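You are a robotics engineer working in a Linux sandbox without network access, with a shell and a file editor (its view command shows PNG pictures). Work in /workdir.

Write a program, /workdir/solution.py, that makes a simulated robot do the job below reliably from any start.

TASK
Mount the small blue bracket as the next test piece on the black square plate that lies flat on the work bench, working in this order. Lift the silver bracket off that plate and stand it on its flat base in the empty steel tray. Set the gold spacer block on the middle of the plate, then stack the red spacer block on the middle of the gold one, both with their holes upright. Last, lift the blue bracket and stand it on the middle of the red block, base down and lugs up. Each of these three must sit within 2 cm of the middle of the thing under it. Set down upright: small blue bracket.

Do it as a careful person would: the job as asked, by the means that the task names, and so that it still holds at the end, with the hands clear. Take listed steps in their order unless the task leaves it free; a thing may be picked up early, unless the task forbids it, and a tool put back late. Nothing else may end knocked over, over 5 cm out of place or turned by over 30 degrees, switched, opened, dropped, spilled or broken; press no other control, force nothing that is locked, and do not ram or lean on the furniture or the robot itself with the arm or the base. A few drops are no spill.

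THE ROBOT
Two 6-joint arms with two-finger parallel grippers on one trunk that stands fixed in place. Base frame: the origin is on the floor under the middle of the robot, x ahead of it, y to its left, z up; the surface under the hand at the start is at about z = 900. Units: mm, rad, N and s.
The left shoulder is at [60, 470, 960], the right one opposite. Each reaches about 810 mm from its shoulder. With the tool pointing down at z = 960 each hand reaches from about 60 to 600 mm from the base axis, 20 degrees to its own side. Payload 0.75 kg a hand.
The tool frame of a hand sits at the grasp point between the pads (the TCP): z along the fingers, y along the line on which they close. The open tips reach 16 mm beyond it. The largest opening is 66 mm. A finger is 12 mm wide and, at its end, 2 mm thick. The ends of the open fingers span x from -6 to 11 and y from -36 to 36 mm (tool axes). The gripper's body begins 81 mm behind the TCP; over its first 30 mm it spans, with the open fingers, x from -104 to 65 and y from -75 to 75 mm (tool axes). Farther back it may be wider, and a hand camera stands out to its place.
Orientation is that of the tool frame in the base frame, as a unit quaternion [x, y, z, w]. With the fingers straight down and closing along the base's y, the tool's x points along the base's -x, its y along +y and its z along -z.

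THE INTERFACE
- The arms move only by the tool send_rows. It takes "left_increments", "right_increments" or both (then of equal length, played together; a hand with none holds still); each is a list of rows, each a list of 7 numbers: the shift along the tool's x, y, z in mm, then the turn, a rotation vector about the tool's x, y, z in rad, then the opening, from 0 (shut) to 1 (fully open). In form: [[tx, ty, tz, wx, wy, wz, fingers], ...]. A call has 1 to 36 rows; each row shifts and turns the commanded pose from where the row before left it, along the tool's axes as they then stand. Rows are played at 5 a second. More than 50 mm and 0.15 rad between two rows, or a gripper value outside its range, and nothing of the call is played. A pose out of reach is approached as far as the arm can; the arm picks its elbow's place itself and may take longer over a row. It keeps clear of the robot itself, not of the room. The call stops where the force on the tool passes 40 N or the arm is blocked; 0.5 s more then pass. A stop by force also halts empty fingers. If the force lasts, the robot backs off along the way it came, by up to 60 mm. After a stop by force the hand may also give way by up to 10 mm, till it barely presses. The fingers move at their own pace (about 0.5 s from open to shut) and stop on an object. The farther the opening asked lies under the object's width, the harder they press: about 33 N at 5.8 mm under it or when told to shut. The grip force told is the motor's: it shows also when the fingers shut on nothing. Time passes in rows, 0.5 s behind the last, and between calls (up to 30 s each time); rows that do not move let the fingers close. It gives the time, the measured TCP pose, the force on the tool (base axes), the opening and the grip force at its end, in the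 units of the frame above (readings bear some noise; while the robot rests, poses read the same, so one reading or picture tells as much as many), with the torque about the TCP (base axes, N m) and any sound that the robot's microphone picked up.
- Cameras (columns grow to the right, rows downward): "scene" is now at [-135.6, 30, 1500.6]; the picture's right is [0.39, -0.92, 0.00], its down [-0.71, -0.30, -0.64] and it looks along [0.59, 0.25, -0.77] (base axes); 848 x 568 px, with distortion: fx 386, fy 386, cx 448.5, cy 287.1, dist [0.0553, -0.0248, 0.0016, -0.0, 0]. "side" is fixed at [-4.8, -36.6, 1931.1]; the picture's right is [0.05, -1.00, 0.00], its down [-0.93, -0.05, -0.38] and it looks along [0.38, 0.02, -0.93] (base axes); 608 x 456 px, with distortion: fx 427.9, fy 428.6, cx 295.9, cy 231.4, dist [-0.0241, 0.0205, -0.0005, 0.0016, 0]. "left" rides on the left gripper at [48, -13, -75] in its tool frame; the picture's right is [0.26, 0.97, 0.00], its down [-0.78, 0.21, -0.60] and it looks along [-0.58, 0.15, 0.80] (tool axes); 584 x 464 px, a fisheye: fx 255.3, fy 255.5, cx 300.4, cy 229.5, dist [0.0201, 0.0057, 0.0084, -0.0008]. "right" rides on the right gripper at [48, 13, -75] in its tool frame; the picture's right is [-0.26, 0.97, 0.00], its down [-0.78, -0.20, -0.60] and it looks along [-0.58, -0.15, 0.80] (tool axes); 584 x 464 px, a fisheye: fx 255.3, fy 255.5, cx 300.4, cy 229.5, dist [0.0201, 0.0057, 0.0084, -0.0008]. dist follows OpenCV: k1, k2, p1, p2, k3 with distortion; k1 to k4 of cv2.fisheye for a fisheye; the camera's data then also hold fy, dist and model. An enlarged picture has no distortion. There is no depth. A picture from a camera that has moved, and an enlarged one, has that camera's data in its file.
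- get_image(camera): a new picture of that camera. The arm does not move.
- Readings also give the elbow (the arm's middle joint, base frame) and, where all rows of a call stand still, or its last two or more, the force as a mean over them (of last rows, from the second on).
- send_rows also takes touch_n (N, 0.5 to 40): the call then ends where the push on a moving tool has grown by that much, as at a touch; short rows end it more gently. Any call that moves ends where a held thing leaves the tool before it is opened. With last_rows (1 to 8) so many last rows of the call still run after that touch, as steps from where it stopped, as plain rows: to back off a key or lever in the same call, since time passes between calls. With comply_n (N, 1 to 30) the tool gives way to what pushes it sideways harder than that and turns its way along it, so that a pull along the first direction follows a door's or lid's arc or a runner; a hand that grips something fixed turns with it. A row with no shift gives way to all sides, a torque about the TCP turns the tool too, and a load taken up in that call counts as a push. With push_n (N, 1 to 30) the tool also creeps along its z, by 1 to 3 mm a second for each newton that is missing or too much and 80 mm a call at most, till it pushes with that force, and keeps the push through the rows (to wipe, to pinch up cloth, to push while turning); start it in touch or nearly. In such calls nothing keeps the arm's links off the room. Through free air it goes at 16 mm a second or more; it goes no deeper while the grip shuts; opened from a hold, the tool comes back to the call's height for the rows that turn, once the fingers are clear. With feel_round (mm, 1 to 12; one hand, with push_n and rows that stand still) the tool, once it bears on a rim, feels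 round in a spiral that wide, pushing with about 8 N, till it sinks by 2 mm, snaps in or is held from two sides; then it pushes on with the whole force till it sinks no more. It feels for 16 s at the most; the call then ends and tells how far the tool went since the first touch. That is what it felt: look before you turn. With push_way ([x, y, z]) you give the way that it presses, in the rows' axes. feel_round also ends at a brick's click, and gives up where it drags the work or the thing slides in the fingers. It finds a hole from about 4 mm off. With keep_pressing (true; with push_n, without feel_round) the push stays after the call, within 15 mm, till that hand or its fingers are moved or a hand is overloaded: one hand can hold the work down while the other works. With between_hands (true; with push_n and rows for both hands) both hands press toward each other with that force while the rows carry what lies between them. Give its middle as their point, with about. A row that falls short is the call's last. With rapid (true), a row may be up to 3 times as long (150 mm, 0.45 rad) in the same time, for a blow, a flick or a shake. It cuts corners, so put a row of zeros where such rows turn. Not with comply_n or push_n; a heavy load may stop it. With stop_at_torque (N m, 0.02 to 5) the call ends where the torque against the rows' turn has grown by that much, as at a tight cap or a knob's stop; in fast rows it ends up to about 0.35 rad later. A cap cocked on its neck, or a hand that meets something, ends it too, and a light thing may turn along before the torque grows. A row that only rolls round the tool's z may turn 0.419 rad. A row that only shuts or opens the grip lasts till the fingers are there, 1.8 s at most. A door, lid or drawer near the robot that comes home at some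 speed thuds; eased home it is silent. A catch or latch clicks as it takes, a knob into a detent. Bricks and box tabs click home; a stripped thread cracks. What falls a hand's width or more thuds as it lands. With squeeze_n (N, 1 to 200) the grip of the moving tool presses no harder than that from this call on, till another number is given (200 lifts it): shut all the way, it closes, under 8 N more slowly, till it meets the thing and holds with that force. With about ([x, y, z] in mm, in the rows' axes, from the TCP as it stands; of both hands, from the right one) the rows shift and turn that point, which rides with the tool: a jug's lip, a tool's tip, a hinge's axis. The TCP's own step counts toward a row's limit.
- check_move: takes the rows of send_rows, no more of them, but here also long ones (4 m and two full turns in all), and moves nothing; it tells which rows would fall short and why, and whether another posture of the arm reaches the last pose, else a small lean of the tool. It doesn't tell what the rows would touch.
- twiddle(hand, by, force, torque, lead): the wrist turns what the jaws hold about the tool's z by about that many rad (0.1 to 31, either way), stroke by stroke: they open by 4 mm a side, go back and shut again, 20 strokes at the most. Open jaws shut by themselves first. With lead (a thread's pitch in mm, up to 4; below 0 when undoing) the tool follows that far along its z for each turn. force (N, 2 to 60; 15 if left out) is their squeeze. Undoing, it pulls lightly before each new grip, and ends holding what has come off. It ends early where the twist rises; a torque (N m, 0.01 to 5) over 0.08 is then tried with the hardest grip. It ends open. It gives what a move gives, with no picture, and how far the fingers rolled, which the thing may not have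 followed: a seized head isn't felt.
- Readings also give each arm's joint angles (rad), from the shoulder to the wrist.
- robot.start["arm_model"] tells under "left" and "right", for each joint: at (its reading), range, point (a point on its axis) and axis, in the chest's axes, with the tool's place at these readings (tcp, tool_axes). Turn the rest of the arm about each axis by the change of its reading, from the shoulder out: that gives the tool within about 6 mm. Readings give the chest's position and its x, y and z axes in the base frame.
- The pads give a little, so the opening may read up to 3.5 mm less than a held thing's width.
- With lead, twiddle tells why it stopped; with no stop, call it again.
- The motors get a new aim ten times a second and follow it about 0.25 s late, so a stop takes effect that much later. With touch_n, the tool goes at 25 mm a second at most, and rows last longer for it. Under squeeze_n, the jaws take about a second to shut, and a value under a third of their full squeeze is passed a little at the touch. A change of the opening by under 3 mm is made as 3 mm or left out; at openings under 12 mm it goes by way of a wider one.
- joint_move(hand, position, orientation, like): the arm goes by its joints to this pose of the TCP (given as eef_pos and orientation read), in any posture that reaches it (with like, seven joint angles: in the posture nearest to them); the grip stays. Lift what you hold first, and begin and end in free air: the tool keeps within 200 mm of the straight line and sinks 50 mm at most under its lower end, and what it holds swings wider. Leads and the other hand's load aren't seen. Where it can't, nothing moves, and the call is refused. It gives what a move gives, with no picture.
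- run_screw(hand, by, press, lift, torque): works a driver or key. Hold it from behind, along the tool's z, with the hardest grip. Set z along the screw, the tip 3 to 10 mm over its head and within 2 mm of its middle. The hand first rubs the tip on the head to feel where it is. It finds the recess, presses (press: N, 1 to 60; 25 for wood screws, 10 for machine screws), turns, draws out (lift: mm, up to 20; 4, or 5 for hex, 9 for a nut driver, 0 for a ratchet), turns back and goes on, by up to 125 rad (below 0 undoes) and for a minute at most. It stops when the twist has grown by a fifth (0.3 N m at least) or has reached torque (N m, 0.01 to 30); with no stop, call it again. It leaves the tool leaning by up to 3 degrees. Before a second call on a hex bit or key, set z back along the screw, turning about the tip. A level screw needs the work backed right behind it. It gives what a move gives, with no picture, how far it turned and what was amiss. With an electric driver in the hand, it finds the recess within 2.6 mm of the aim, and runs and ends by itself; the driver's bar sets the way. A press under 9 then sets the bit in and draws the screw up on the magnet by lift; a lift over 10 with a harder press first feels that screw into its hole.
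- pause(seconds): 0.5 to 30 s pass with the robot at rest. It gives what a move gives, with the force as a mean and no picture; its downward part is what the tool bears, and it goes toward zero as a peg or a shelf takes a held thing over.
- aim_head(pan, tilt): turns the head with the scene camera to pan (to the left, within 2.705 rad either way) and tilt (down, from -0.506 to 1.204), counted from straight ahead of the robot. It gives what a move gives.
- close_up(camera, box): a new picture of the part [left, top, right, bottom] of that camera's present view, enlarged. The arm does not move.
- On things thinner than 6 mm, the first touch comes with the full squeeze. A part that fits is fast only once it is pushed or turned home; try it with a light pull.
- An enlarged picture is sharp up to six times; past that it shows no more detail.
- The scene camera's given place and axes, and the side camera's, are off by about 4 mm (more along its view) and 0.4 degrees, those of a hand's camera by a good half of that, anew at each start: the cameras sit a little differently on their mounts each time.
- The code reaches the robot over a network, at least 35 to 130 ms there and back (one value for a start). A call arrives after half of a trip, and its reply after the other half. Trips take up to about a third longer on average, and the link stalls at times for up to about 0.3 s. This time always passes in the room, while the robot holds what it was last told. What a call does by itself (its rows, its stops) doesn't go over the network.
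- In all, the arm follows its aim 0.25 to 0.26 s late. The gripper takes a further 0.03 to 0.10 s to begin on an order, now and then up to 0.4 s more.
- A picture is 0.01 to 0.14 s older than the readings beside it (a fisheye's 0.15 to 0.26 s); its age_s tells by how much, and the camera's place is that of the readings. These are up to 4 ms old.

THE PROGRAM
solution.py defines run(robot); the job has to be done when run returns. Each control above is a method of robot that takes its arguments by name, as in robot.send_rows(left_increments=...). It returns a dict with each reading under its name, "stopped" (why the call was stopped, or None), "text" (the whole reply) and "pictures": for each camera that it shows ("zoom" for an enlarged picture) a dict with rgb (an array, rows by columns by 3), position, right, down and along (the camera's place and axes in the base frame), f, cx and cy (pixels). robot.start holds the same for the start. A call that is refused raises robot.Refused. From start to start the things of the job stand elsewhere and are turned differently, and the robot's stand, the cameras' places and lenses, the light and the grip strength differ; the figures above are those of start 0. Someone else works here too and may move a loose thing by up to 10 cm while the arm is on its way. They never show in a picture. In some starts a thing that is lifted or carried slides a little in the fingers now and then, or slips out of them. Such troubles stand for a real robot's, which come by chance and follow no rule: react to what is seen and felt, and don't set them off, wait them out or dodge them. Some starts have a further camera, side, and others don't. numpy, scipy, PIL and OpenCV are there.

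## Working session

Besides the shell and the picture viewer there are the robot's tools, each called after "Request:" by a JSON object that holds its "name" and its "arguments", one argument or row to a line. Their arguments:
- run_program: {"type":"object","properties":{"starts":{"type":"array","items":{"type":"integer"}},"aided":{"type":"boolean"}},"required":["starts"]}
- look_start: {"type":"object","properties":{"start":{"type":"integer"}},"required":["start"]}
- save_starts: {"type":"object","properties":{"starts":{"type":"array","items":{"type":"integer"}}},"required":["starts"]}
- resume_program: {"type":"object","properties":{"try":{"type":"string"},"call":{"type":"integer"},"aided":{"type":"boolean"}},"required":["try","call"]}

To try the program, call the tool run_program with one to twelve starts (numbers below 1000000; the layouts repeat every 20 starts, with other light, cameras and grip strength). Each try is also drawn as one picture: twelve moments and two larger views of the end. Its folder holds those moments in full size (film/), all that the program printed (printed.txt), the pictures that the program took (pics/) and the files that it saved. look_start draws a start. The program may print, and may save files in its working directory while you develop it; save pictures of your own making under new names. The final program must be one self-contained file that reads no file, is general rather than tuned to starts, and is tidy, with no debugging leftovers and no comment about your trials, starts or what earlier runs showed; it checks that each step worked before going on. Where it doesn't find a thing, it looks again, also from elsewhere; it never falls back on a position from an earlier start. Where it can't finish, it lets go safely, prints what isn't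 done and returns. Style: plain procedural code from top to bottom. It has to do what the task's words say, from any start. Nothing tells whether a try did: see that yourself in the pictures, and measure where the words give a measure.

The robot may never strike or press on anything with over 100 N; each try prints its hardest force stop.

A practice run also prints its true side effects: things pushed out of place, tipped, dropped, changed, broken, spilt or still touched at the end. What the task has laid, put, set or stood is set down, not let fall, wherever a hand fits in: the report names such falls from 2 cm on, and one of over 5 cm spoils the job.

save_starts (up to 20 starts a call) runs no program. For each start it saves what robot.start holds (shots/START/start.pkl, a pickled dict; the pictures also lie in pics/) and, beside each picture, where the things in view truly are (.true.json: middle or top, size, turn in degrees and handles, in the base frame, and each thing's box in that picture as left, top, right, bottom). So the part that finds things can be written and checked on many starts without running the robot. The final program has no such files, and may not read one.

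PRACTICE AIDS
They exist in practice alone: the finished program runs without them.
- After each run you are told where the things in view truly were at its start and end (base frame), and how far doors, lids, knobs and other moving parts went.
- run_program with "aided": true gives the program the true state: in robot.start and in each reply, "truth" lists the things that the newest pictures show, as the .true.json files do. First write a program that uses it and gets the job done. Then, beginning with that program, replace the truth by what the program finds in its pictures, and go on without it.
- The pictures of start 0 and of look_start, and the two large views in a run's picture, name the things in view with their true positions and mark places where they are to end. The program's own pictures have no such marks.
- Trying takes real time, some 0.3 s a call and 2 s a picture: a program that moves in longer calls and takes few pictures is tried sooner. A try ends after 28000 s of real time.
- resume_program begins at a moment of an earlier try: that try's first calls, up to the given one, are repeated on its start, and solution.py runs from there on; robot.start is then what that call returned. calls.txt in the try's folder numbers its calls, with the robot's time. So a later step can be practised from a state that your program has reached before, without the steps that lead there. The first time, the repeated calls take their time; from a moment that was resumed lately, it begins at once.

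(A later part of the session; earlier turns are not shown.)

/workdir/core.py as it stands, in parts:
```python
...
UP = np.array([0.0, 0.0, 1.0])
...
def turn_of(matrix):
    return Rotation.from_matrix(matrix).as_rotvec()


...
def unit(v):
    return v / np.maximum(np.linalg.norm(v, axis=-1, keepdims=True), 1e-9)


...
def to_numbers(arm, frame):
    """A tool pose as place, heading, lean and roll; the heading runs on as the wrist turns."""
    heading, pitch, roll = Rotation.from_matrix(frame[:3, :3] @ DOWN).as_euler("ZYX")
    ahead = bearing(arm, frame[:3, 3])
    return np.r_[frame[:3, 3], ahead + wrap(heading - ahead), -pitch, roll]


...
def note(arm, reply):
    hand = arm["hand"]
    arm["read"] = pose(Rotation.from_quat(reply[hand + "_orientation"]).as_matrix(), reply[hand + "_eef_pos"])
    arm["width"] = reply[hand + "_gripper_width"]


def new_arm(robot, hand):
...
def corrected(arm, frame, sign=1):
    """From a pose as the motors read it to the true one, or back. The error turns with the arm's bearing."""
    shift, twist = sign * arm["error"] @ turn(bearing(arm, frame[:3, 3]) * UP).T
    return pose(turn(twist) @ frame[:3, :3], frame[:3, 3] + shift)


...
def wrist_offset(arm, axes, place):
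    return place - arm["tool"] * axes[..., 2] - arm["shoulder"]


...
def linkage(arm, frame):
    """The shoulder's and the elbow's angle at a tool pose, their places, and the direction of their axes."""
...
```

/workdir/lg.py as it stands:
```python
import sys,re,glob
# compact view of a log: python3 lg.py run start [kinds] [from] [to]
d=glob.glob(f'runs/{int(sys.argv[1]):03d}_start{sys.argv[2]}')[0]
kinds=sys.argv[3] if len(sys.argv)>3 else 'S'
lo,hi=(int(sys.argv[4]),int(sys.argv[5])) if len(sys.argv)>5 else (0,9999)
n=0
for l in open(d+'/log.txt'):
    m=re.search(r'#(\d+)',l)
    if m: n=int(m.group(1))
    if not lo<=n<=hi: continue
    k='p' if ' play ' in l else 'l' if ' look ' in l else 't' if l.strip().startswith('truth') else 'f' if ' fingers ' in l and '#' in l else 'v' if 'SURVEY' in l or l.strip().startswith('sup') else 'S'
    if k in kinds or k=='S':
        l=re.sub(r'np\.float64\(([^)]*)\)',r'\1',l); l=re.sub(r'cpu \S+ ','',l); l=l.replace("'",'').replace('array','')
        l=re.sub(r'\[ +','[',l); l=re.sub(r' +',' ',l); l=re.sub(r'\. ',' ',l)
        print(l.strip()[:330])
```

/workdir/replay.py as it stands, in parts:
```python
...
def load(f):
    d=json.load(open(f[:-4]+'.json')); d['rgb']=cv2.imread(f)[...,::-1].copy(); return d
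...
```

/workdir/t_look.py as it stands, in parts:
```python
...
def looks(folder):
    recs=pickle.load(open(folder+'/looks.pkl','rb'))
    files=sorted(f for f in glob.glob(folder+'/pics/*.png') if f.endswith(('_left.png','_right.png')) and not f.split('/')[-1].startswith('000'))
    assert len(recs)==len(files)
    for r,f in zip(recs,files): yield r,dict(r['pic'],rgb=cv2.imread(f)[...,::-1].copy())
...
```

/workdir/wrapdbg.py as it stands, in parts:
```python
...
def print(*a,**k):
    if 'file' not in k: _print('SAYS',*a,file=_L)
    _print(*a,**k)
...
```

Request:
{"name": "run_program", "arguments": {
  "starts": [6,9,3],
  "aided": true
}}

```text
start 6: the program ran to its end; ended at 328 s after 301 calls; force stops 1, the hardest at 40 N; side effects: none; picture: runs/013_start6/film.png
truly, at the start (base frame, mm): plain bracket middle [420.0, 73.0, 924.0], turned -90.0 degrees; parts tray top [345.0, -171.0, 903.0], turned 59.0 degrees; spacer block middle [300.0, 63.0, 912.0], turned -90.0 degrees; black test plate middle [420.0, 73.0, 902.0], turned -90.0 degrees; spacer block middle [329.0, 175.0, 912.0], turned -96.0 degrees; small blue bracket middle [396.0, 235.0, 919.0], turned 0.0 degrees; steel parts tray middle [345.0, -171.0, 911.0], turned 59.0 degrees; hose offcut middle [515.0, 113.0, 905.0], turned -90.0 degrees; pusher middle [575.0, 163.0, 921.0], slid to 0.0 (shut 0.0, open 112.0); clamp jaw middle [720.0, 168.0, 922.0], slid to 0.0 (shut 0.0, open 58.0); spanner middle [522.0, -337.0, 904.0], turned -93.0 degrees
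truly, at the end (base frame, mm): plain bracket middle [361.0, -149.0, 923.0], turned -60.0 degrees; parts tray top [345.0, -171.0, 903.0], turned 59.0 degrees; spacer block middle [420.0, 72.0, 917.0], turned -50.0 degrees; black test plate middle [420.0, 72.0, 902.0], turned -90.0 degrees; spacer block middle [418.0, 71.0, 942.0], turned 129.0 degrees; small blue bracket middle [420.0, 69.0, 974.0], turned -50.0 degrees; hex key middle [512.0, -497.0, 902.0], turned -87.0 degrees; spanner middle [522.0, -337.0, 904.0], turned -93.0 degrees; steel parts tray middle [345.0, -171.0, 911.0], turned 59.0 degrees; lift platen middle [685.0, -409.0, 1181.0], slid to 100.0 (shut 0.0, open 100.0); air start button middle [666.0, -498.0, 938.0], slid to -0.0 (shut 0.0, open 3.0); air vent button middle [666.0, -538.0, 938.0], slid to -0.0 (shut 0.0, open 3.0)
truly, parts that move: pusher slides from 0 (shut) to 112 (open) mm: 0 at the start, 0 to 0 on the way, 0 at the end; clamp jaw slides from 0 (shut) to 58 (open) mm: 0 at the start, 0 to 0 on the way, 0 at the end; lift platen slides from 0 (shut) to 100 (open) mm: 100 at the start, 100 to 100 on the way, 100 at the end; air start button slides from 0 (shut) to 3 (open) mm: -0 at the start, -0 to -0 on the way, -0 at the end; air vent button slides from 0 (shut) to 3 (open) mm: -0 at the start, -0 to -0 on the way, -0 at the end
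Setback: the left arm stopped in row 4 (left hand): the force on the tool passed its limit at 40 N (the readings are from after the stop).
Setback: the left arm stopped in row 4 (left hand): the held thing left the tool.
Setback: the left arm stopped in row 26 (left hand): the held thing left the tool.
Done: the silver bracket stands in the tray, and the blue one on the stack.

start 9: the program ran to its end; ended at 244 s after 227 calls; force stops 0; side effects: block tipped; picture: runs/013_start9/film.png
truly, at the start (base frame, mm): plain bracket middle [420.0, -47.0, 924.0], turned -90.0 degrees; parts tray top [381.0, -362.0, 903.0], turned -6.0 degrees; spacer block middle [296.0, 5.0, 912.0], turned 69.0 degrees; black test plate middle [420.0, -47.0, 902.0], turned -90.0 degrees; spacer block middle [359.0, 92.0, 912.0], turned -119.0 degrees; small blue bracket middle [444.0, 113.0, 919.0], turned 0.0 degrees; steel parts tray middle [381.0, -362.0, 911.0], turned -6.0 degrees; hose offcut middle [515.0, -7.0, 905.0], turned -90.0 degrees; pusher middle [575.0, 263.0, 921.0], slid to 0.0 (shut 0.0, open 112.0); lift platen middle [685.0, -309.0, 1181.0], slid to 100.0 (shut 0.0, open 100.0); spanner middle [522.0, -457.0, 904.0], turned -93.0 degrees; air start button middle [666.0, -398.0, 938.0], slid to -0.0 (shut 0.0, open 3.0)
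truly, at the end (base frame, mm): plain bracket middle [382.0, -361.0, 923.0], turned -160.0 degrees; parts tray top [381.0, -362.0, 903.0], turned -6.0 degrees; spacer block middle [419.0, -47.0, 917.0], turned 50.0 degrees; black test plate middle [420.0, -47.0, 902.0], turned -90.0 degrees; spacer block middle [419.0, -48.0, 942.0], turned -39.0 degrees; small blue bracket middle [419.0, -48.0, 974.0], turned -60.0 degrees; steel parts tray middle [381.0, -362.0, 911.0], turned -6.0 degrees; spanner middle [522.0, -457.0, 904.0], turned -93.0 degrees; hex key middle [512.0, -617.0, 902.0], turned -87.0 degrees; pusher middle [575.0, 263.0, 921.0], slid to 0.0 (shut 0.0, open 112.0); air vent button middle [666.0, -438.0, 938.0], slid to -0.0 (shut 0.0, open 3.0); lift platen middle [685.0, -309.0, 1181.0], slid to 100.0 (shut 0.0, open 100.0); air start button middle [666.0, -398.0, 938.0], slid to -0.0 (shut 0.0, open 3.0)
truly, parts that move: pusher slides from 0 (shut) to 112 (open) mm: 0 at the start, 0 to 0 on the way, 0 at the end; lift platen slides from 0 (shut) to 100 (open) mm: 100 at the start, 100 to 100 on the way, 100 at the end; air start button slides from 0 (shut) to 3 (open) mm: -0 at the start, -0 to -0 on the way, -0 at the end; air vent button slides from 0 (shut) to 3 (open) mm: -0 at the start, -0 to -0 on the way, -0 at the end; clamp jaw slides from 0 (shut) to 58 (open) mm: 0 at the start, 0 to 0 on the way, 0 at the end; lift speed knob turns from 0 (shut) to 180 (open) degrees: 90 at the start, 90 to 90 on the way, 90 at the end
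Done: the silver bracket stands in the tray, and the blue one on the stack.

start 3: the program ran to its end; ended at 369 s after 353 calls; force stops 0; side effects: block tipped; picture: runs/013_start3/film.png
truly, at the start (base frame, mm): plain bracket middle [420.0, -134.0, 924.0], turned -90.0 degrees; parts tray top [363.0, -352.0, 903.0], turned 113.0 degrees; spacer block middle [301.0, -169.0, 912.0], turned -67.0 degrees; black test plate middle [420.0, -134.0, 902.0], turned -90.0 degrees; spacer block middle [365.0, 32.0, 912.0], turned -65.0 degrees; small blue bracket middle [443.0, 30.0, 919.0], turned 0.0 degrees; steel parts tray middle [363.0, -352.0, 911.0], turned 113.0 degrees; hose offcut middle [515.0, -94.0, 905.0], turned -90.0 degrees; pusher middle [575.0, 213.0, 921.0], slid to 0.0 (shut 0.0, open 112.0); lift platen middle [685.0, -359.0, 1181.0], slid to 100.0 (shut 0.0, open 100.0); spanner middle [522.0, -544.0, 904.0], turned -93.0 degrees; air start button middle [666.0, -448.0, 938.0], slid to -0.0 (shut 0.0, open 3.0); air vent button middle [666.0, -488.0, 938.0], slid to -0.0 (shut 0.0, open 3.0)
truly, at the end (base frame, mm): plain bracket middle [366.0, -352.0, 923.0], turned -160.0 degrees; parts tray top [363.0, -352.0, 903.0], turned 113.0 degrees; spacer block middle [424.0, -131.0, 917.0], turned -51.0 degrees; black test plate middle [421.0, -133.0, 902.0], turned -90.0 degrees; spacer block middle [425.0, -129.0, 942.0], turned -141.0 degrees; small blue bracket middle [425.0, -129.0, 974.0], turned 39.0 degrees; steel parts tray middle [363.0, -352.0, 911.0], turned 113.0 degrees; spanner middle [522.0, -544.0, 904.0], turned -93.0 degrees; hex key middle [512.0, -704.0, 902.0], turned -87.0 degrees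; lift platen middle [685.0, -359.0, 1181.0], slid to 100.0 (shut 0.0, open 100.0); air start button middle [666.0, -448.0, 938.0], slid to -0.0 (shut 0.0, open 3.0); air vent button middle [666.0, -488.0, 938.0], slid to -0.0 (shut 0.0, open 3.0); pusher middle [575.0, 213.0, 921.0], slid to 0.0 (shut 0.0, open 112.0)
truly, parts that move: pusher slides from 0 (shut) to 112 (open) mm: 0 at the start, 0 to 0 on the way, 0 at the end; lift platen slides from 0 (shut) to 100 (open) mm: 100 at the start, 100 to 100 on the way, 100 at the end; air start button slides from 0 (shut) to 3 (open) mm: -0 at the start, -0 to -0 on the way, -0 at the end; air vent button slides from 0 (shut) to 3 (open) mm: -0 at the start, -0 to -0 on the way, -0 at the end; clamp jaw slides from 0 (shut) to 58 (open) mm: 0 at the start, 0 to 0 on the way, 0 at the end; lift speed knob turns from 0 (shut) to 180 (open) degrees: 90 at the start, 90 to 90 on the way, 90 at the end
Done: the silver bracket stands in the tray, and the blue one on the stack.
```

```bash
cd /workdir; for s in 6 9 3; do echo == $s; python3 lg.py 13 $s S | grep -v "^!!" | cut -c1-200; grep truth runs/013_start$s/log.txt | tail -1 | cut -c1-330; done
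```

```text
== 6
HARNESS lay red 24.615075575622104 [327.8 187.9 923.5 84.4 -35 0 ] [269 -36 929.1 -0 55 0 ]
HARNESS lay blue 45.68942604474952 [394.4 253.6 933.5 -89.4 50 -0 ] [291.1 189.3 927.6 40 -40 0 ]
HARNESS trouble the left arm stopped in row 2 (left hand): the held thing left the tool
HARNESS over
PLAN silver->tray {hand: left, width: 28.0, opening: 54.0, cost: 9.7, under: tray, spot: ([358.6, -137.4, 904 ]), heading: -1.0} pick [419 82.6 933.4 -89.5 35 0 ]
SAYS Setback: the left arm stopped in row 4 (left hand): the force on the tool passed its limit at 40 N (the readings are from after the stop).
PLAN silver->tray {hand: left, opening: 50.0, cost: 6.4, under: tray, spot: ([358 , -137.2, 904 ]), heading: -1.0} pick [418.8 80.8 932.5 -89.6 35.2 0.2]
PLAN gold->plate {hand: left, width: 40.0, opening: 66.0, cost: 0.3, under: plate, spot: ([418.7, 80.7, 905 ]), heading: -0.9} pick [298.5 69.3 925.3 -88 15 0 ]
SAYS Setback: the left arm stopped in row 4 (left hand): the held thing left the tool.
PLAN gold->plate {hand: left, width: 40.0, opening: 66.0, cost: 0.3, under: plate, spot: ([418.7, 80.7, 905 ]), heading: -0.9} pick [295.4 69.4 925.3 -87.6 15 0 ]
PLAN red->None {hand: left, width: 40.0, opening: 66.0, cost: 21.5, under: None, spot: ([352., 228., 900.]), heading: -0.2} pick [260.6 -41.8 926.4 -1.5 50 0 ]
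PLAN red->gold {hand: left, width: 40.0, opening: 66.0, cost: 0.5, under: gold, spot: ([418.6, 80 , 930 ]), heading: -0.9} pick [346.4 230.6 925.3 -6.6 15 -0 ]
PLAN blue->None {hand: left, width: 29.0, opening: 55.0, cost: 42.4, under: None, spot: ([352., 228., 900.]), heading: -0.2} pick [274.2 177.4 927.1 -139.6 45 -0 ]
SAYS Setback: the left arm stopped in row 26 (left hand): the held thing left the tool.
PLAN blue->red {hand: left, width: 28.0, opening: 54.0, cost: 1.6, under: red, spot: ([416.6, 79.1, 955 ]), heading: -0.9} pick [370.6 184.2 927.3 -111.1 15 -0 ]
SAYS Done: the silver bracket stands in the tray, and the blue one on the stack.
END t 326.7
   truth [('plain ', [361.0, -149.0, 923.0], -60.0, 0), ('spacer', [420.0, 72.0, 917.0], -50.0, 0), ('black ', [420.0, 72.0, 902.0], -90.0, 0), ('spacer', [418.0, 71.0, 942.0], 129.0, 0), ('small ', [420.0, 69.0, 974.0], -50.0, 0), ('steel ', [345.0, -171.0, 911.0], 59.0, 0)]
== 9
HARNESS lay red 24.994840082171702 [357.5 94.5 925.7 -29.3 50 -0 ] [314.1 188.5 926.8 40 -40 0 ]
HARNESS lay blue 42.93710237286976 [447.3 123.2 934.5 -90.6 45 0 ] [383.7 217.4 926.5 60 -45 0 ]
HARNESS trouble the blue bracket is not where it was seen
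HARNESS over
PLAN silver->tray {hand: right, width: 28.0, opening: 54.0, cost: 1.1, under: tray, spot: ([381.4, -365.5, 904 ]), heading: 0.3} pick [422.9 -47.6 932.8 89.9 20 -0 ]
PLAN gold->plate {hand: right, width: 40.0, opening: 66.0, cost: 0.2, under: plate, spot: ([422.5, -47.6, 905 ]), heading: 0.9} pick [297.1 5.6 925.3 68.9 15 0 ]
PLAN red->None {hand: right, width: 40.0, opening: 66.0, cost: 20.3, under: None, spot: ([304., -228., 900.]), heading: 0.9} pick [305.3 143.4 926.4 42.7 50 0 ]
PLAN red->gold {hand: right, width: 40.0, opening: 66.0, cost: 0.3, under: gold, spot: ([421.2, -47.9, 930 ]), heading: 0.9} pick [301.9 -230.1 925.8 52.4 20 -0 ]
PLAN blue->red {hand: left, width: 28.0, opening: 54.0, cost: 5.8, under: red, spot: ([421.1, -48 , 955 ]), heading: -1.0} pick [445.9 113.7 928.4 -0.7 30 -0 ]
SAYS Done: the silver bracket stands in the tray, and the blue one on the stack.
END t 242.7
   truth [('plain ', [382.0, -361.0, 923.0], -160.0, 0), ('spacer', [419.0, -47.0, 917.0], 50.0, 0), ('black ', [420.0, -47.0, 902.0], -90.0, 0), ('spacer', [419.0, -48.0, 942.0], -39.0, 180), ('small ', [419.0, -48.0, 974.0], -60.0, 0), ('steel ', [381.0, -362.0, 911.0], -6.0, 0)]
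== 3
HARNESS lay red 23.13266546075275 [373.2 29.3 926.1 26 45 0 ] [445.6 238.6 926.2 -100 -45 0 ]
HARNESS lay blue 42.2633072880828 [455.1 40 933.5 -89.4 50 0 ] [291.1 117.3 927.6 40 -40 0 ]
HARNESS over
PLAN silver->tray {hand: right, width: 28.0, opening: 54.0, cost: 0.8, under: tray, spot: ([377.8, -356.1, 904 ]), heading: 0.3} pick [434 -135.6 932.3 90.5 15 -0 ]
PLAN gold->plate {hand: right, width: 40.0, opening: 66.0, cost: 0.3, under: plate, spot: ([433.5, -136.3, 905 ]), heading: 0.7} pick [314 -172 925.3 23.9 15 0 ]
PLAN red->None {hand: left, width: 40.0, opening: 66.0, cost: 21.0, under: None, spot: ([376., 276., 900.]), heading: -0.5} pick [452.4 263.5 926.4 -100 50 0 ]
PLAN red->gold {hand: left, width: 40.0, opening: 66.0, cost: 6.6, under: None, spot: ([328., 12., 900.]), heading: -0.7} pick [365.9 271.1 925.3 -31.1 15 -0 ]
PLAN red->gold {hand: right, width: 40.0, opening: 66.0, cost: 0.1, under: gold, spot: ([436.9, -134.4, 930 ]), heading: 0.7} pick [328.8 9.7 925.3 50.4 15 0 ]
PLAN blue->None {hand: left, width: 29.0, opening: 55.0, cost: 40.8, under: None, spot: ([280., 156., 900.]), heading: -1.0} pick [281.3 105.9 925.2 -138.3 55 0 ]
PLAN blue->red {hand: left, width: 28.0, opening: 54.0, cost: 8.2, under: None, spot: ([280., 12., 900.]), heading: -1.6} pick [273.5 153 926.7 29 10 -0 ]
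PLAN blue->red {hand: right, width: 28.0, opening: 54.0, cost: 0.2, under: red, spot: ([438.2, -131.5, 955 ]), heading: 0.7} pick [283 16.3 927.3 89 15 -0 ]
SAYS Done: the silver bracket stands in the tray, and the blue one on the stack.
END t 368.2
   truth [('plain ', [366.0, -352.0, 923.0], -160.0, 0), ('spacer', [424.0, -131.0, 917.0], -51.0, 0), ('black ', [421.0, -133.0, 902.0], -90.0, 0), ('spacer', [425.0, -129.0, 942.0], -141.0, 180), ('small ', [425.0, -129.0, 974.0], 39.0, 0), ('steel ', [363.0, -352.0, 911.0], 113.0, 0)]
```

```bash
cd /workdir; grep -n "passed its limit" runs/013_start6/log.txt | head -2 | cut -c1-60; awk '/PLAN silver->tray/{c++} c==1' runs/013_start6/log.txt | grep -v truth | tail -14 | cut -c1-250; echo; awk '/HARNESS lay blue/{c=1} /HARNESS over/{c=0} c' runs/013_start9/log.txt | head -12 | cut -c1-250
```

```text
80:   !! stopped in row 4 (left hand): the force on the tool
81:SAYS Setback: the left arm stopped in row 4 (left hand): 
 #80 look silver -> {'pl': '0.94/61', 'si': '0.71/125'} cpu 0.2 err [-7.2  1.8 -1.5] [ 2.5 -2.4 -0.9] mount 0.0 {'tr': '0.77/30', 'go': '0.80/63'} 
  #81 t99 play l n1 goal [418.8  82.3 933.4 -89.5  35.    0. ] miss [-1.8  0.6  0.1  0.1 -0.2 -0.1] lead [ 3.2 -2.5  7.9] F [-14.2  12.2   0.4] w 54.1 s [0 1]
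 #82 look silver -> {'pl': '0.93/54', 'si': '0.75/117'} cpu 0.2 err [-5.7  2.  -1.5] [ 2.6 -2.6 -0.8] mount 0.0 {'tr': '0.77/30', 'go': '0.79/34'} 
  #83 fingers 0 -> 27.7 tool [418.8  80.9 933.4 -89.3  35.1  -0. ]
  #84 t102 play l n1 goal [418.8  80.9 960.2 -89.3  35.1  -0. ] miss [-1.3  0.  -2.9 -0.2  0.3 -0.1] lead [ 2.4 -1.9 28.1] F [ -0.6   0.2 -10.2] w 27.7 s [1 1]
  #85 t105 play l n9 goal [ 353.8 -127.7  970.2  -60.    35.1   -0. ] miss [ 3.6 -0.9  6.8  0.6  0.2 -0.5] lead [ 0.7 -1.5 14.6] F [-14.8  32.2  -8.8] w 27.7 s [0 1]
 #86 look tray -> {'tr': '0.82/29'} cpu 0.3 err [-4.6 -4.4  5.4] [ 2.1 -2.4 -1.5] mount -0.3 {'si': '0.72/116'} grip [4.5 0.  7.1] up 35.2 0.2 bottom 956.1
   !! stopped in row 4 (left hand): the force on the tool passed its limit at 40 N (the readings are from after the stop); the commanded pose is now the measured one ['stopped in row 4 (left hand): the force on the tool passed its limit at 40 N (the 
SAYS Setback: the left arm stopped in row 4 (left hand): the force on the tool passed its limit at 40 N (the readings are from after the stop).
  #88 t108 play l n1 goal [ 354.  -128.9  968.8  -60.1   34.     0.4] miss [ 0.4 -1.1  7.3  0.2  0.8 -0.2] lead [ 0.8 -1.7 14.6] F [-10.1  19.2  -9.1] w 27.7 s [0 1]
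  #89 t110 play l n1 goal [ 354.  -128.9  968.8  -60.1   34.     0.4] miss [-0.1  0.4  1.6  0.1  0.2 -0.1] lead [-0.   0.1  8. ] F [  6.8 -15.1   5.5] w 27.7 s [0 0]
  #90 t112 play l n9 goal [418.8  80.9 959.3 -89.3  35.1  -0. ] miss [-0.9 -1.8  3.7 -0.3  0.4  0.3] lead [-0.5  0.4 22.4] F [ 16.3 -14.3  -3. ] w 27.7 s [1 0]
   sup {'blue': 0.8, 'red': 0.85, 'gold': 0.77, 'plate': 0.72, 'tray': 0.48} dz {'blue': 0, 'red': 0, 'gold': 0, 'plate': 0, 'tray': 0}
#97 t113 SURVEY cpu 0.3 {'tray': ([343, -163, 911], 58, 0), 'plate': ([419, 81, 902], 0, 0), 'red': ([271, -42, 920], 88, 89), 'blue': ([265, 170, 914], 130, 89), 'gold': ([298, 70, 912], 1, 0), 'silver': ([419, 80, 924], 90, 0)} missing []

HARNESS lay blue 42.93710237286976 [447.3 123.2 934.5 -90.6  45.    0. ] [383.7 217.4 926.5  60.  -45.    0. ]
  #46 t58 play l n20 goal [ 447.9  179.8 1006.   -90.6   45.     0. ] miss [ 4.1  1.  -1.6 -0.2 -0.6  0.2] lead [ 2.8 -1.3  6.7] F [-15.6   5.8  -3.4] w 55.0 s [0 1]
 #47 look blue -> {'bl': '0.27/172'} cpu 0.3 err [-12.2  20.8  -5.5] [-5.   0.5  6.3] mount 2.3 {'pl': '0.09/67', 'tr': '0.35/58', 'go': '0.61/75', 're': '0.15/46', 'si': '0.17/118'} 
HARNESS trouble the blue bracket is not where it was seen
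  #48 fingers 66.0 -> 66.0 tool [ 452.3  179.9 1004.6  -90.8   44.7    0.1]
   truth [('plain ', [420.0, -47.0, 924.0], -90.0, 0), ('spacer', [296.0, 5.0, 912.0], 69.0, 0), ('black ', [420.0, -47.0, 902.0], -90.0, 0), ('spacer', [312.0, 149.0, 920.0], -48.0, 90), ('small ', [444.0, 113.0, 919.0], 0.0, 0), ('steel ', [381.0, 
  #49 fingers 66.0 -> 66.0 tool [ 295.3 -469.8 1132.4   -0.1    0.3   -0.1]
   truth [('plain ', [420.0, -47.0, 924.0], -90.0, 0), ('spacer', [296.0, 5.0, 912.0], 69.0, 0), ('black ', [420.0, -47.0, 902.0], -90.0, 0), ('spacer', [312.0, 149.0, 920.0], -48.0, 90), ('small ', [444.0, 113.0, 919.0], 0.0, 0), ('steel ', [381.0, 
  #50 t62 play l n1 goal [ 452.3  179.9 1039.6  -90.8   44.7    0.1] miss [ 0.5 -0.6  2.2 -0.4  0.1  0.3] lead [-1.4  0.6 25.3] F [ 0.7 -2.1 -7.2] w 66.0 s [1 1]
  #51 t63 play l n1 goal [ 452.3  179.9 1060.   -90.8   44.7    0.1] miss [ 1.2 -0.4 -0.6 -0.3  0.3  0.1] lead [-2.3  1.  25.3] F [-0.2 -1.4 -6.7] w 66.0 s [1 1]
  #53 t71 play l n1 goal [ 299.8  470.1 1129.9    0.    -0.     0. ] miss [-1.3 -1.5  4.6 -0.  -0.5  0. ] lead [-4.   0.7 11.6] F [ 1.5 -1.3 -7.5] w 66.0 s [1 1]
```

```bash
cd /workdir; python3 lg.py 13 9 pl 10 36 | cut -c1-270; python3 lg.py 13 9 l 150 170 | cut -c1-270; python3 - <<'E'
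import pickle,glob,numpy as np
from core import *
class R: pass
A=[]
for f in glob.glob('runs/01[123]_*/moves.pkl'):
    d=pickle.load(open(f,'rb')); r=R(); r.start=d['start']; arms={h:new_arm(r,h) for h in('left','right')}
    for m in d['moves']:
        a=arms[m['hand']]; note(a,m); o=wrist_offset(a,a['read'][:3,:3],a['read'][:3,3])
        A.append((np.linalg.norm(o)/(a['upper']+a['fore']),np.linalg.norm(m[m['hand']+'_force']),np.degrees(to_numbers(a,a['read'])[4])))
A=np.array(A)
for lo in np.arange(.6,.99,.03):
    k=(A[:,0]>=lo)&(A[:,0]<lo+.03)
    if k.any(): print('%.2f'%lo,k.sum(),np.percentile(A[k,1],[50,90,100]).round())
print(np.round(A[A[:,1]>34],2).tolist())
E
```

```text
HARNESS lay red 24.994840082171702 [357.5 94.5 925.7 -29.3 50 -0 ] [314.1 188.5 926.8 40 -40 0 ]
#11 t15 play l n15 goal [304.1 124.5 992.1 -29.3 50 -0 ] miss [-0.2 2 -5.1 0.8 -0.8 -0.8] lead [-0 0.1 -0.2] F [0.6 0.9 5.7] w 66.0 s [0 0]
#12 look red -> {re: 0.86/70} err [-14.5 14.1 -6.6] [-5.4 1 5.6] mount 0.0 {pl: 0.90/45, tr: 0.94/23, go: 0.84/85, si: 0.60/23, bl: 0.65/148}
#13 t18 play l n1 goal [316.1 118 965.6 -29.4 50 -0 ] miss [0.6 -1.7 1.2 -0.2 0.1 0.2] lead [1.6 -4.1 6.5] F [-3.8 10.1 1.6] w 66.0 s [0 1]
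#14 look red -> {re: 0.88/68} err [-13.7 17 -6.2] [-5 0.7 5.9] mount 0.0 {pl: 0.89/57, tr: 0.96/10, go: 0.84/80, si: 0.62/15, bl: 0.61/119}
#15 t19 play l n1 goal [329.4 110.5 952.7 -29.4 50 -0 ] miss [0.1 -1.4 1.4 -0.4 0.1 0.2] lead [1.8 -4.1 6.7] F [-6 10.5 0 ] w 66.0 s [0 1]
#16 look red -> {re: 0.89/66} err [-13.3 17.9 -6 ] [-4.8 0.7 6 ] mount 0.0 {pl: 0.88/36, go: 0.82/75, si: 0.59/13, bl: 0.61/98}
#17 t20 play l n1 goal [345.4 101.5 937.3 -29.3 50 -0 ] miss [0.5 -0.2 -0.9 0.4 -0.4 -0.1] lead [2 -4.2 7 ] F [-5.5 10.4 1.6] w 66.0 s [0 1]
#18 look red -> {re: 0.88/63, bl: 0.57/70} err [-12.7 19.4 -5.6] [-4.9 0.6 6.2] mount 0.0 {pl: 0.79/14, go: 0.74/39}
#19 t22 play l n1 goal [357.3 94.7 925.7 -29.2 50 -0 ] miss [1.2 -0.6 0.3 -0.2 -0.3 0 ] lead [2.1 -4.3 7.3] F [-7 10.1 2.8] w 66.0 s [0 1]
#20 look red -> {re: 0.84/59, bl: 0.47/35} err [-12.2 20.8 -5.5] [-5 0.5 6.3] mount 0.0 {pl: 0.73/12, go: 0.92/13}
#22 t25 play l n1 goal [360.8 94.1 958.7 -28.7 50 -0.6] miss [0.4 -1.1 0.7 -0.2 0.2 -0.1] lead [1.6 -3.2 26.5] F [1.6 0.7 -9.8] w 39.6 s [1 1]
#23 t31 play l n24 goal [314.1 188.5 951.8 40 -40 0 ] miss [1.2 2.2 -3.3 0.9 0.7 1.7] lead [-0.8 0.5 12.9] F [13 -10.8 -2.8] w 39.6 s [1 0]
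#24 look None -> {} err [-12.2 20.8 -5.5] [-5 0.5 6.3] mount 2.3 {pl: 0.09/10, go: 0.44/47, re: 0.82/61} grip [10.1 0 9.1] up 47.5 -0.0 bottom 926.7
#25 t33 play l n1 goal [314.1 188.5 934.8 40 -40 0 ] miss [0.7 0.2 -1.7 0.6 0.1 0.6] lead [-0.8 0.6 -1.4] F [1.7 -1.4 4.9] w 39.6 s [0 0]
#26 t34 play l n1 goal [314.1 188.5 923.8 40.6 -39.9 0.6] miss [1.5 -0.5 0.7 0 -0.1 0 ] lead [-0.9 0.6 -1.4] F [1.7 -1.4 5 ] w 39.6 s [0 0]
#27 t35 play l n1 goal [315.6 188 920.4 40.6 -40 0.7] miss [0.5 -0.3 -2.2 0.2 -0.1 0.5] lead [-0.9 0.6 -1.4] F [-3 2.2 2.3] w 39.6 s [0 0]
#28 t36 play l n1 goal [316.1 187.7 914.2 40.8 -40.1 1.1] miss [-0.6 0.2 -0.6 0.5 -0.3 0.9] lead [-0.9 0.7 -1.4] F [-8.1 6.6 1.1] w 39.6 s [0 0]
#29 t37 play l n1 goal [315.5 187.9 909.6 41.3 -40.4 2.1] miss [0.5 -0.1 0.8 0.2 -0 0.4] lead [-1 0.7 -1.4] F [-8.9 6.4 0.6] w 39.6 s [0 0]
#30 t38 play l n1 goal [316 187.8 906.4 41.5 -40.4 2.4] miss [1.6 -0.7 -0.4 0.3 -0.1 0.5] lead [-1 0.7 -1.4] F [-10.1 8 0.6] w 39.6 s [0 0]
#31 t39 play l n1 goal [317.5 187.2 902 41.9 -40.5 3 ] miss [5 -3.2 3.9 -0.6 0.5 -0.8] lead [3 -2.1 2.3] F [-12 9.3 0.5] w 39.6 s [0 1]
#34 t43 play l n1 goal [323.4 183 942 41.3 -40.2 2 ] miss [0.8 -1 4.3 0.2 0.1 -0.4] lead [2.8 -1.9 17.5] F [-0.3 -0.4 -7.7] w 66.0 s [1 1]
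#35 t44 play l n1 goal [323.4 183 1060 41.3 -40.2 2 ] miss [2.4 -0.1 1.2 -0.2 0.3 -0.1] lead [-1.8 1.2 17.7] F [-1.3 0.2 -7.8] w 66.0 s [1 1]
#36 t49 play l n1 goal [299.8 470.1 1129.9 0 -0 0 ] miss [-1.1 -0.3 1.2 0.2 -1.2 -0 ] lead [-5.7 0.9 6.9] F [10.3 -3.3 8.2] w 66.0 s [1 0]
!! None [right hand out of reach, approached as far as the arm can: row 3 (row 3: joint 5 at its end (1 is at the shoulder); short by 9.0 mm and 0.0 rad)]
PLAN red->gold {hand: right, width: 40.0, opening: 66.0, cost: 0.3, under: gold, spot: ([421.2, -47.9, 930 ]), heading: 0.9} pick [301.9 -230.1 925.8 52.4 20 -0 ]
#162 look red -> {tr: 0.74/43, re: 0.87/75} err [-3.3 -5.8 0.9] [-1.5 0.8 -1.2] mount -1.4 {pl: 0.90/81, go: 0.71/73, si: 0.60/165, bl: 0.65/176}
#164 look red -> {tr: 0.74/34, re: 0.87/73} err [-3.2 -5 0.3] [-1.4 0.7 -0.6] mount -1.4 {pl: 0.91/78, go: 0.72/72, si: 0.62/155, bl: 0.66/173}
#166 look red -> {tr: 0.74/26, re: 0.87/71} err [-3.3 -3.6 0.2] [-1.2 0.5 -0.4] mount -1.4 {pl: 0.92/74, go: 0.70/70, si: 0.61/117, bl: 0.66/172}
#168 look red -> {tr: 0.61/19, re: 0.88/68} err [-3.2 -3.4 -0.7] [-1.1 0.5 -0.2] mount -1.4 {pl: 0.92/70, go: 0.71/69, si: 0.60/55, bl: 0.69/170}
#170 look red -> {tr: 0.43/14, re: 0.89/65} err [-3.3 -2.8 -1 ] [-1.1 0.4 -0.1] mount -1.4 {pl: 0.91/67, go: 0.72/67, si: 0.66/30, bl: 0.69/170}
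0.60 50 [ 8. 13. 16.]
0.63 44 [ 8. 13. 17.]
0.66 66 [ 7. 15. 18.]
0.69 77 [ 8. 13. 19.]
0.72 195 [ 9. 16. 22.]
0.75 82 [ 8. 17. 20.]
0.78 219 [ 9. 18. 30.]
0.81 199 [ 9. 19. 23.]
0.84 213 [10. 20. 26.]
0.87 200 [10. 23. 26.]
0.90 131 [22. 27. 29.]
0.93 95 [25. 31. 33.]
0.96 36 [31. 35. 37.]
0.99 5 [ 9. 25. 33.]
[[0.97, 34.22, 33.57], [0.98, 35.07, 25.83], [0.98, 34.33, 28.12], [0.97, 34.65, 41.66], [0.98, 35.71, 41.55], [0.98, 36.51, 32.44], [0.97, 36.4, 33.01], [0.99, 35.13, 32.09]]
```

```bash
cd /workdir; cat > an10.py <<'E'
import pickle,glob,numpy as np,sys
from core import *
np.set_printoptions(precision=1,suppress=True,linewidth=200)
def jac(arm,T):
    _,(s,e),axis=linkage(arm,T); w=T[:3,3]-arm['tool']*T[:3,2]; fore=unit(w-e); hinge=unit(np.cross(fore,T[:3,2]))
    hinge*=np.sign(hinge@-axis)
    A=np.array([UP,axis,axis,fore,hinge,T[:3,2]]); Pn=np.array([s,s,e,w,w,w])
    return np.c_[np.cross(A,T[:3,3]-Pn),A].T
def seqs(folder):
    recs=pickle.load(open(folder+'/looks.pkl','rb')); out={}
    for h in('left','right'):
        R=[r for r in recs if r['arm']['hand']==h]; S=[]
        for a,b in zip(R,R[1:]):
            if np.allclose(a['arm']['error'],b['arm']['error']): continue
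            arm=dict(a['arm'],error=b['arm']['error']); T=arm['read']; t=corrected(arm,T)
            S.append(dict(n=a['n'],arm=arm,T=T,e=np.r_[(t-T)[:3,3],turn_of(t[:3,:3]@T[:3,:3].T)],held=a['arm']['held'],J=jac(arm,T),prev=corrected(a['arm'],T),ways=a['arm']['ways'],focus=a['names']))
        if S: out[h]=S
    return out
ALL={f:seqs(f) for f in sorted(glob.glob('runs/01[123]_*'))}
pickle.dump(ALL,open('v/errs.pkl','wb'))
for f,H in ALL.items():
    for h,S in H.items():
        if len(S)<15: continue
        # batch fit: joints + world shift
        X=np.vstack([np.c_[s['J'],np.eye(6)[:,:3]] for s in S]); y=np.concatenate([s['e'] for s in S]); W=np.tile([1,1,1,200,200,200],len(S))
        p=np.linalg.solve((X*W[:,None]).T@(X*W[:,None])+np.diag([1/.05**2]*6+[1/6**2]*3)*4,(X*W[:,None]).T@(y*W))
        r=(y-X@p).reshape(-1,6); y=y.reshape(-1,6)
        print(f[5:],h[0],len(S),'dq',np.degrees(p[:6]),'shift',p[6:],'res',r.std(0)[:3],np.degrees(r.std(0)[3:]),'raw',y.std(0)[:3])
E
python3 an10.py
```

```text
011_start15 l 15 dq [ 0.9 -0.5 -0.2 -1.2  1.4  1.1] shift [8.4 0.4 6.5] res [0.9 0.8 0.9] [0.2 0.3 0.2] raw [1.8 1.2 1.2]
011_start15 r 16 dq [-0.3 -0.4 -0.2  1.5  0.7 -4.9] shift [ 8.9 -5.5  6.2] res [1.5 1.6 0.8] [0.7 0.5 0.3] raw [1.4 0.9 1.6]
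011_start16 r 28 dq [-0.7  0.6 -1.   0.3  0.1  2.6] shift [ 0.7 -0.9  4.3] res [1.1 1.3 0.8] [0.3 0.4 0.1] raw [2.6 1.1 0.9]
011_start18 l 32 dq [ 0.4  0.1  0.2 -1.4 -0.2 -1.6] shift [-2.2  0.8  1.1] res [0.9 1.4 0.4] [0.3 0.3 0.2] raw [0.8 1.4 0.9]
011_start19 l 31 dq [-1.1 -0.1 -0.1  1.6 -0.4 -2. ] shift [10.9  2.6  1.2] res [1.  0.8 0.9] [0.2 0.3 0.2] raw [2.  1.3 1.5]
012_start20 l 31 dq [ 0.  -0.  -0.2  1.1  1.4  1.8] shift [ 1.4 -1.5  1.3] res [0.9 1.2 0.5] [0.2 0.2 0.2] raw [0.8 1.1 0.6]
012_start21 r 34 dq [ 0.4 -0.9  0.2 -4.2 -1.9 -2.1] shift [-10.7   3.8   1.9] res [0.8 1.1 0.8] [0.3 0.4 0.2] raw [1.4 2.4 2.7]
012_start22 l 15 dq [ 0.9 -0.7  0.4 -1.9  2.4 -0. ] shift [13.  15.1  1.1] res [1.5 1.2 0.5] [0.1 0.2 0.1] raw [2.8 3.1 2.4]
012_start22 r 30 dq [ 0.5  0.2 -0.7 -2.2  1.   0.2] shift [12.4 15.3  1.1] res [1.8 1.7 1.4] [0.2 0.3 0.3] raw [3.1 2.2 1.8]
012_start23 r 31 dq [-0.5 -0.6 -0.6  0.9 -2.3 -2.5] shift [-2.6  2.   6.7] res [2.4 1.3 0.6] [0.3 0.4 0.3] raw [3.3 1.6 1. ]
012_start24 l 15 dq [ 1.2  0.7  0.  -3.2 -2.1  0. ] shift [-14.6  -0.2  -2.6] res [0.7 0.7 1.4] [0.3 0.4 0.2] raw [2.3 0.6 4.6]
012_start24 r 15 dq [ 0.2  0.   0.3 -0.5 -1.9  1.1] shift [-8.8 -0.5 -5. ] res [0.7 1.2 0.9] [0.2 0.2 0.2] raw [1.6 2.2 0.6]
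012_start25 r 31 dq [-0.1  0.1  0.2  0.3  3.1 -1.2] shift [10.2 -3.9  4.7] res [1.  0.7 1.1] [0.3 0.4 0.2] raw [2.1 1.6 1.2]
012_start26 l 36 dq [-0.2  0.7 -0.   1.  -1.9  2.5] shift [-5.9  0.8 -8.5] res [1.3 0.7 0.8] [0.3 0.6 0.1] raw [1.1 1.  1.1]
012_start27 r 66 dq [-0.7 -0.3 -0.1  0.2  1.   2.2] shift [8.8 6.  1.1] res [1.2 0.8 0.7] [0.3 0.5 0.1] raw [2.1 1.  0.9]
012_start28 r 36 dq [-0.4  0.1  0.7  1.1 -0.5 -2.2] shift [-2.1 -1.1 -2.4] res [1.1 1.3 1.3] [0.6 0.5 0.3] raw [0.7 1.3 1.7]
012_start29 r 25 dq [ 0.9 -0.  -0.4 -2.2 -0.   1.9] shift [4.4 3.5 3.6] res [0.6 1.  0.6] [0.3 0.4 0.2] raw [1.1 1.2 1.1]
013_start3 l 36 dq [ 1.1 -0.3  0.5 -2.  -1.2  2.3] shift [ 0.5  3.  -0.4] res [4.3 1.8 1.4] [0.9 1.1 0.5] raw [7.2 3.1 3.3]
013_start3 r 31 dq [ 0.3 -0.8  0.5  0.7 -1.5 -1.8] shift [ 9.7 -6.6  3.4] res [1.6 0.8 0.7] [0.3 0.3 0.2] raw [3.1 1.3 0.7]
013_start6 l 62 dq [-0.5  0.5 -0.4  0.8 -2.1  2.1] shift [-4.6  7.1 -2.3] res [1.5 1.7 1.8] [0.4 0.8 0.6] raw [2.  3.3 3.4]
013_start9 r 31 dq [ 0.3 -0.2 -0.6 -1.8 -0.2  1.6] shift [1.6 0.9 6.5] res [1.8 1.8 3.3] [0.6 0.2 0.4] raw [2.5 2.8 4.1]
```

```bash
cd /workdir; cat > an11.py <<'E'
import pickle,numpy as np
from core import *
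np.set_printoptions(precision=1,suppress=True,linewidth=200)
ALL=pickle.load(open('v/errs.pkl','rb'))
def ev(sj,ss,q,r,show=False):
    old,new,loc=[],[],[]
    for f,H in ALL.items():
        for h,S in H.items():
            x=np.zeros(9); C=np.diag(np.r_[sj,[ss]*3]**2); Q=C*q**2; last=None
            for s in S:
                X=np.c_[s['J'],np.eye(6)[:,:3]]; e=s['e']; T=s['T']
                if last is not None:
                    d=np.linalg.norm((T-last['T'])[:3,3]); a=np.linalg.norm(turn_of(T[:3,:3]@last['T'][:3,:3].T))
                    o=np.r_[(s['prev']-T)[:3,3],turn_of(s['prev'][:3,:3]@T[:3,:3].T)]-e
                    if d>60 or a>.3: old.append(o); new.append(X@x-e)
                    if show and (d>60 or a>.3) and max(np.linalg.norm(o[:3]),np.linalg.norm(new[-1][:3]))>10: print(f[5:],h,s['n'],o[:3],new[-1][:3])
                C=C+Q; R=np.diag(np.array([1,1,1,.005,.005,.005])**2*r**2)
                K=C@X.T@np.linalg.inv(X@C@X.T+R); x=x+K@(e-X@x); C=C-K@X@C; last=s; loc.append(X@x-e)
    old,new,loc=map(np.array,(old,new,loc))
    return len(old),'old',old.std(0)[:3],np.degrees(old.std(0)[3:]),np.abs(old[:,2]).max().round(1),'new',new.std(0)[:3],np.degrees(new.std(0)[3:]),np.abs(new[:,2]).max().round(1),'loc',loc.std(0)[:3]
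sj=np.radians([.7,.5,.5,2,2,2])
for q,r in((.03,1),(.1,1),(.1,.5),(.2,.5),(.1,.1),(.3,.1)): print(q,r,*ev(sj,7,q,r))
ev(sj,7,.1,.3,True)
E
python3 an11.py
```

```text
0.03 1 161 old [4.2 3.9 3.4] [0.7 1.  0.9] 11.9 new [3.  2.1 2.3] [0.7 0.7 0.5] 12.0 loc [1.2 0.9 1. ]
0.1 1 161 old [4.2 3.9 3.4] [0.7 1.  0.9] 11.9 new [3.1 2.2 2.6] [0.7 0.8 0.5] 15.1 loc [0.6 0.5 0.5]
0.1 0.5 161 old [4.2 3.9 3.4] [0.7 1.  0.9] 11.9 new [3.2 2.3 2.8] [0.8 0.8 0.6] 17.4 loc [0.3 0.3 0.3]
0.2 0.5 161 old [4.2 3.9 3.4] [0.7 1.  0.9] 11.9 new [3.3 2.3 2.8] [0.8 0.9 0.6] 17.6 loc [0.1 0.1 0.1]
0.1 0.1 161 old [4.2 3.9 3.4] [0.7 1.  0.9] 11.9 new [3.4 2.5 3. ] [0.8 0.9 0.6] 18.5 loc [0. 0. 0.]
0.3 0.1 161 old [4.2 3.9 3.4] [0.7 1.  0.9] 11.9 new [3.3 2.4 2.9] [0.8 0.9 0.6] 17.5 loc [0. 0. 0.]
011_start16 left 164 [-5.9  4.7 -8.6] [ 1.8  0.7 -0.9]
012_start22 left 130 [ 7.2 -7.9  0.1] [ 5.3 -1.6 -1.2]
012_start22 left 185 [-9.4  0.6  3.6] [-3.   1.   1.3]
012_start22 right 84 [-9.   4.6 -2.8] [-3.7  5.4  4. ]
012_start24 left 113 [ 4.4  0.6 10.8] [1.  0.5 4.3]
012_start25 left 123 [ 5.4  1.2 -5.1] [ 6.9  3.4 -7.3]
013_start3 left 47 [-12.9  -5.4 -10.7] [-5.3 -8.1  3.1]
013_start3 left 60 [18.7  2.2  1.4] [14.9 -0.6  4.2]
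013_start3 left 146 [-11.9  -4.6  -6.4] [-7.5 -1.1 -6.3]
013_start3 left 180 [16.8  2.5 -0.5] [ 9.1 -3.9  0.9]
013_start3 left 250 [-12.6   1.2  -4.9] [-8.9  1.7 -3.8]
013_start3 left 285 [16.8  0.9  3.3] [ 5.8  2.1 -2.9]
013_start6 left 24 [-0.1  5.2 -0.7] [-9.1 -3.8  2.5]
013_start6 left 43 [ -0.9 -10.9   1.4] [-3.1  0.4 -7.6]
013_start6 left 56 [ 0.5 10.3 -6.4] [-0.7  6.5 -6.4]
013_start6 left 190 [-6.3 -7.5  7. ] [-1.6 -1.6  3.9]
013_start9 left 47 [ 3.6 23.9 -5.5] [ 3.   5.1 10.6]
013_start9 left 195 [  3.  -10.6   5.3] [ 5.8 -4.4  2.2]
013_start9 left 208 [  0.5   7.  -10.3] [-1.   0.2 -0.1]
013_start9 right 141 [ -6.2   4.8 -11.9] [ -4.    0.9 -11.9]
013_start9 right 162 [ 4.7  4.6 11.9] [ 5.7  5.3 18.1]
```

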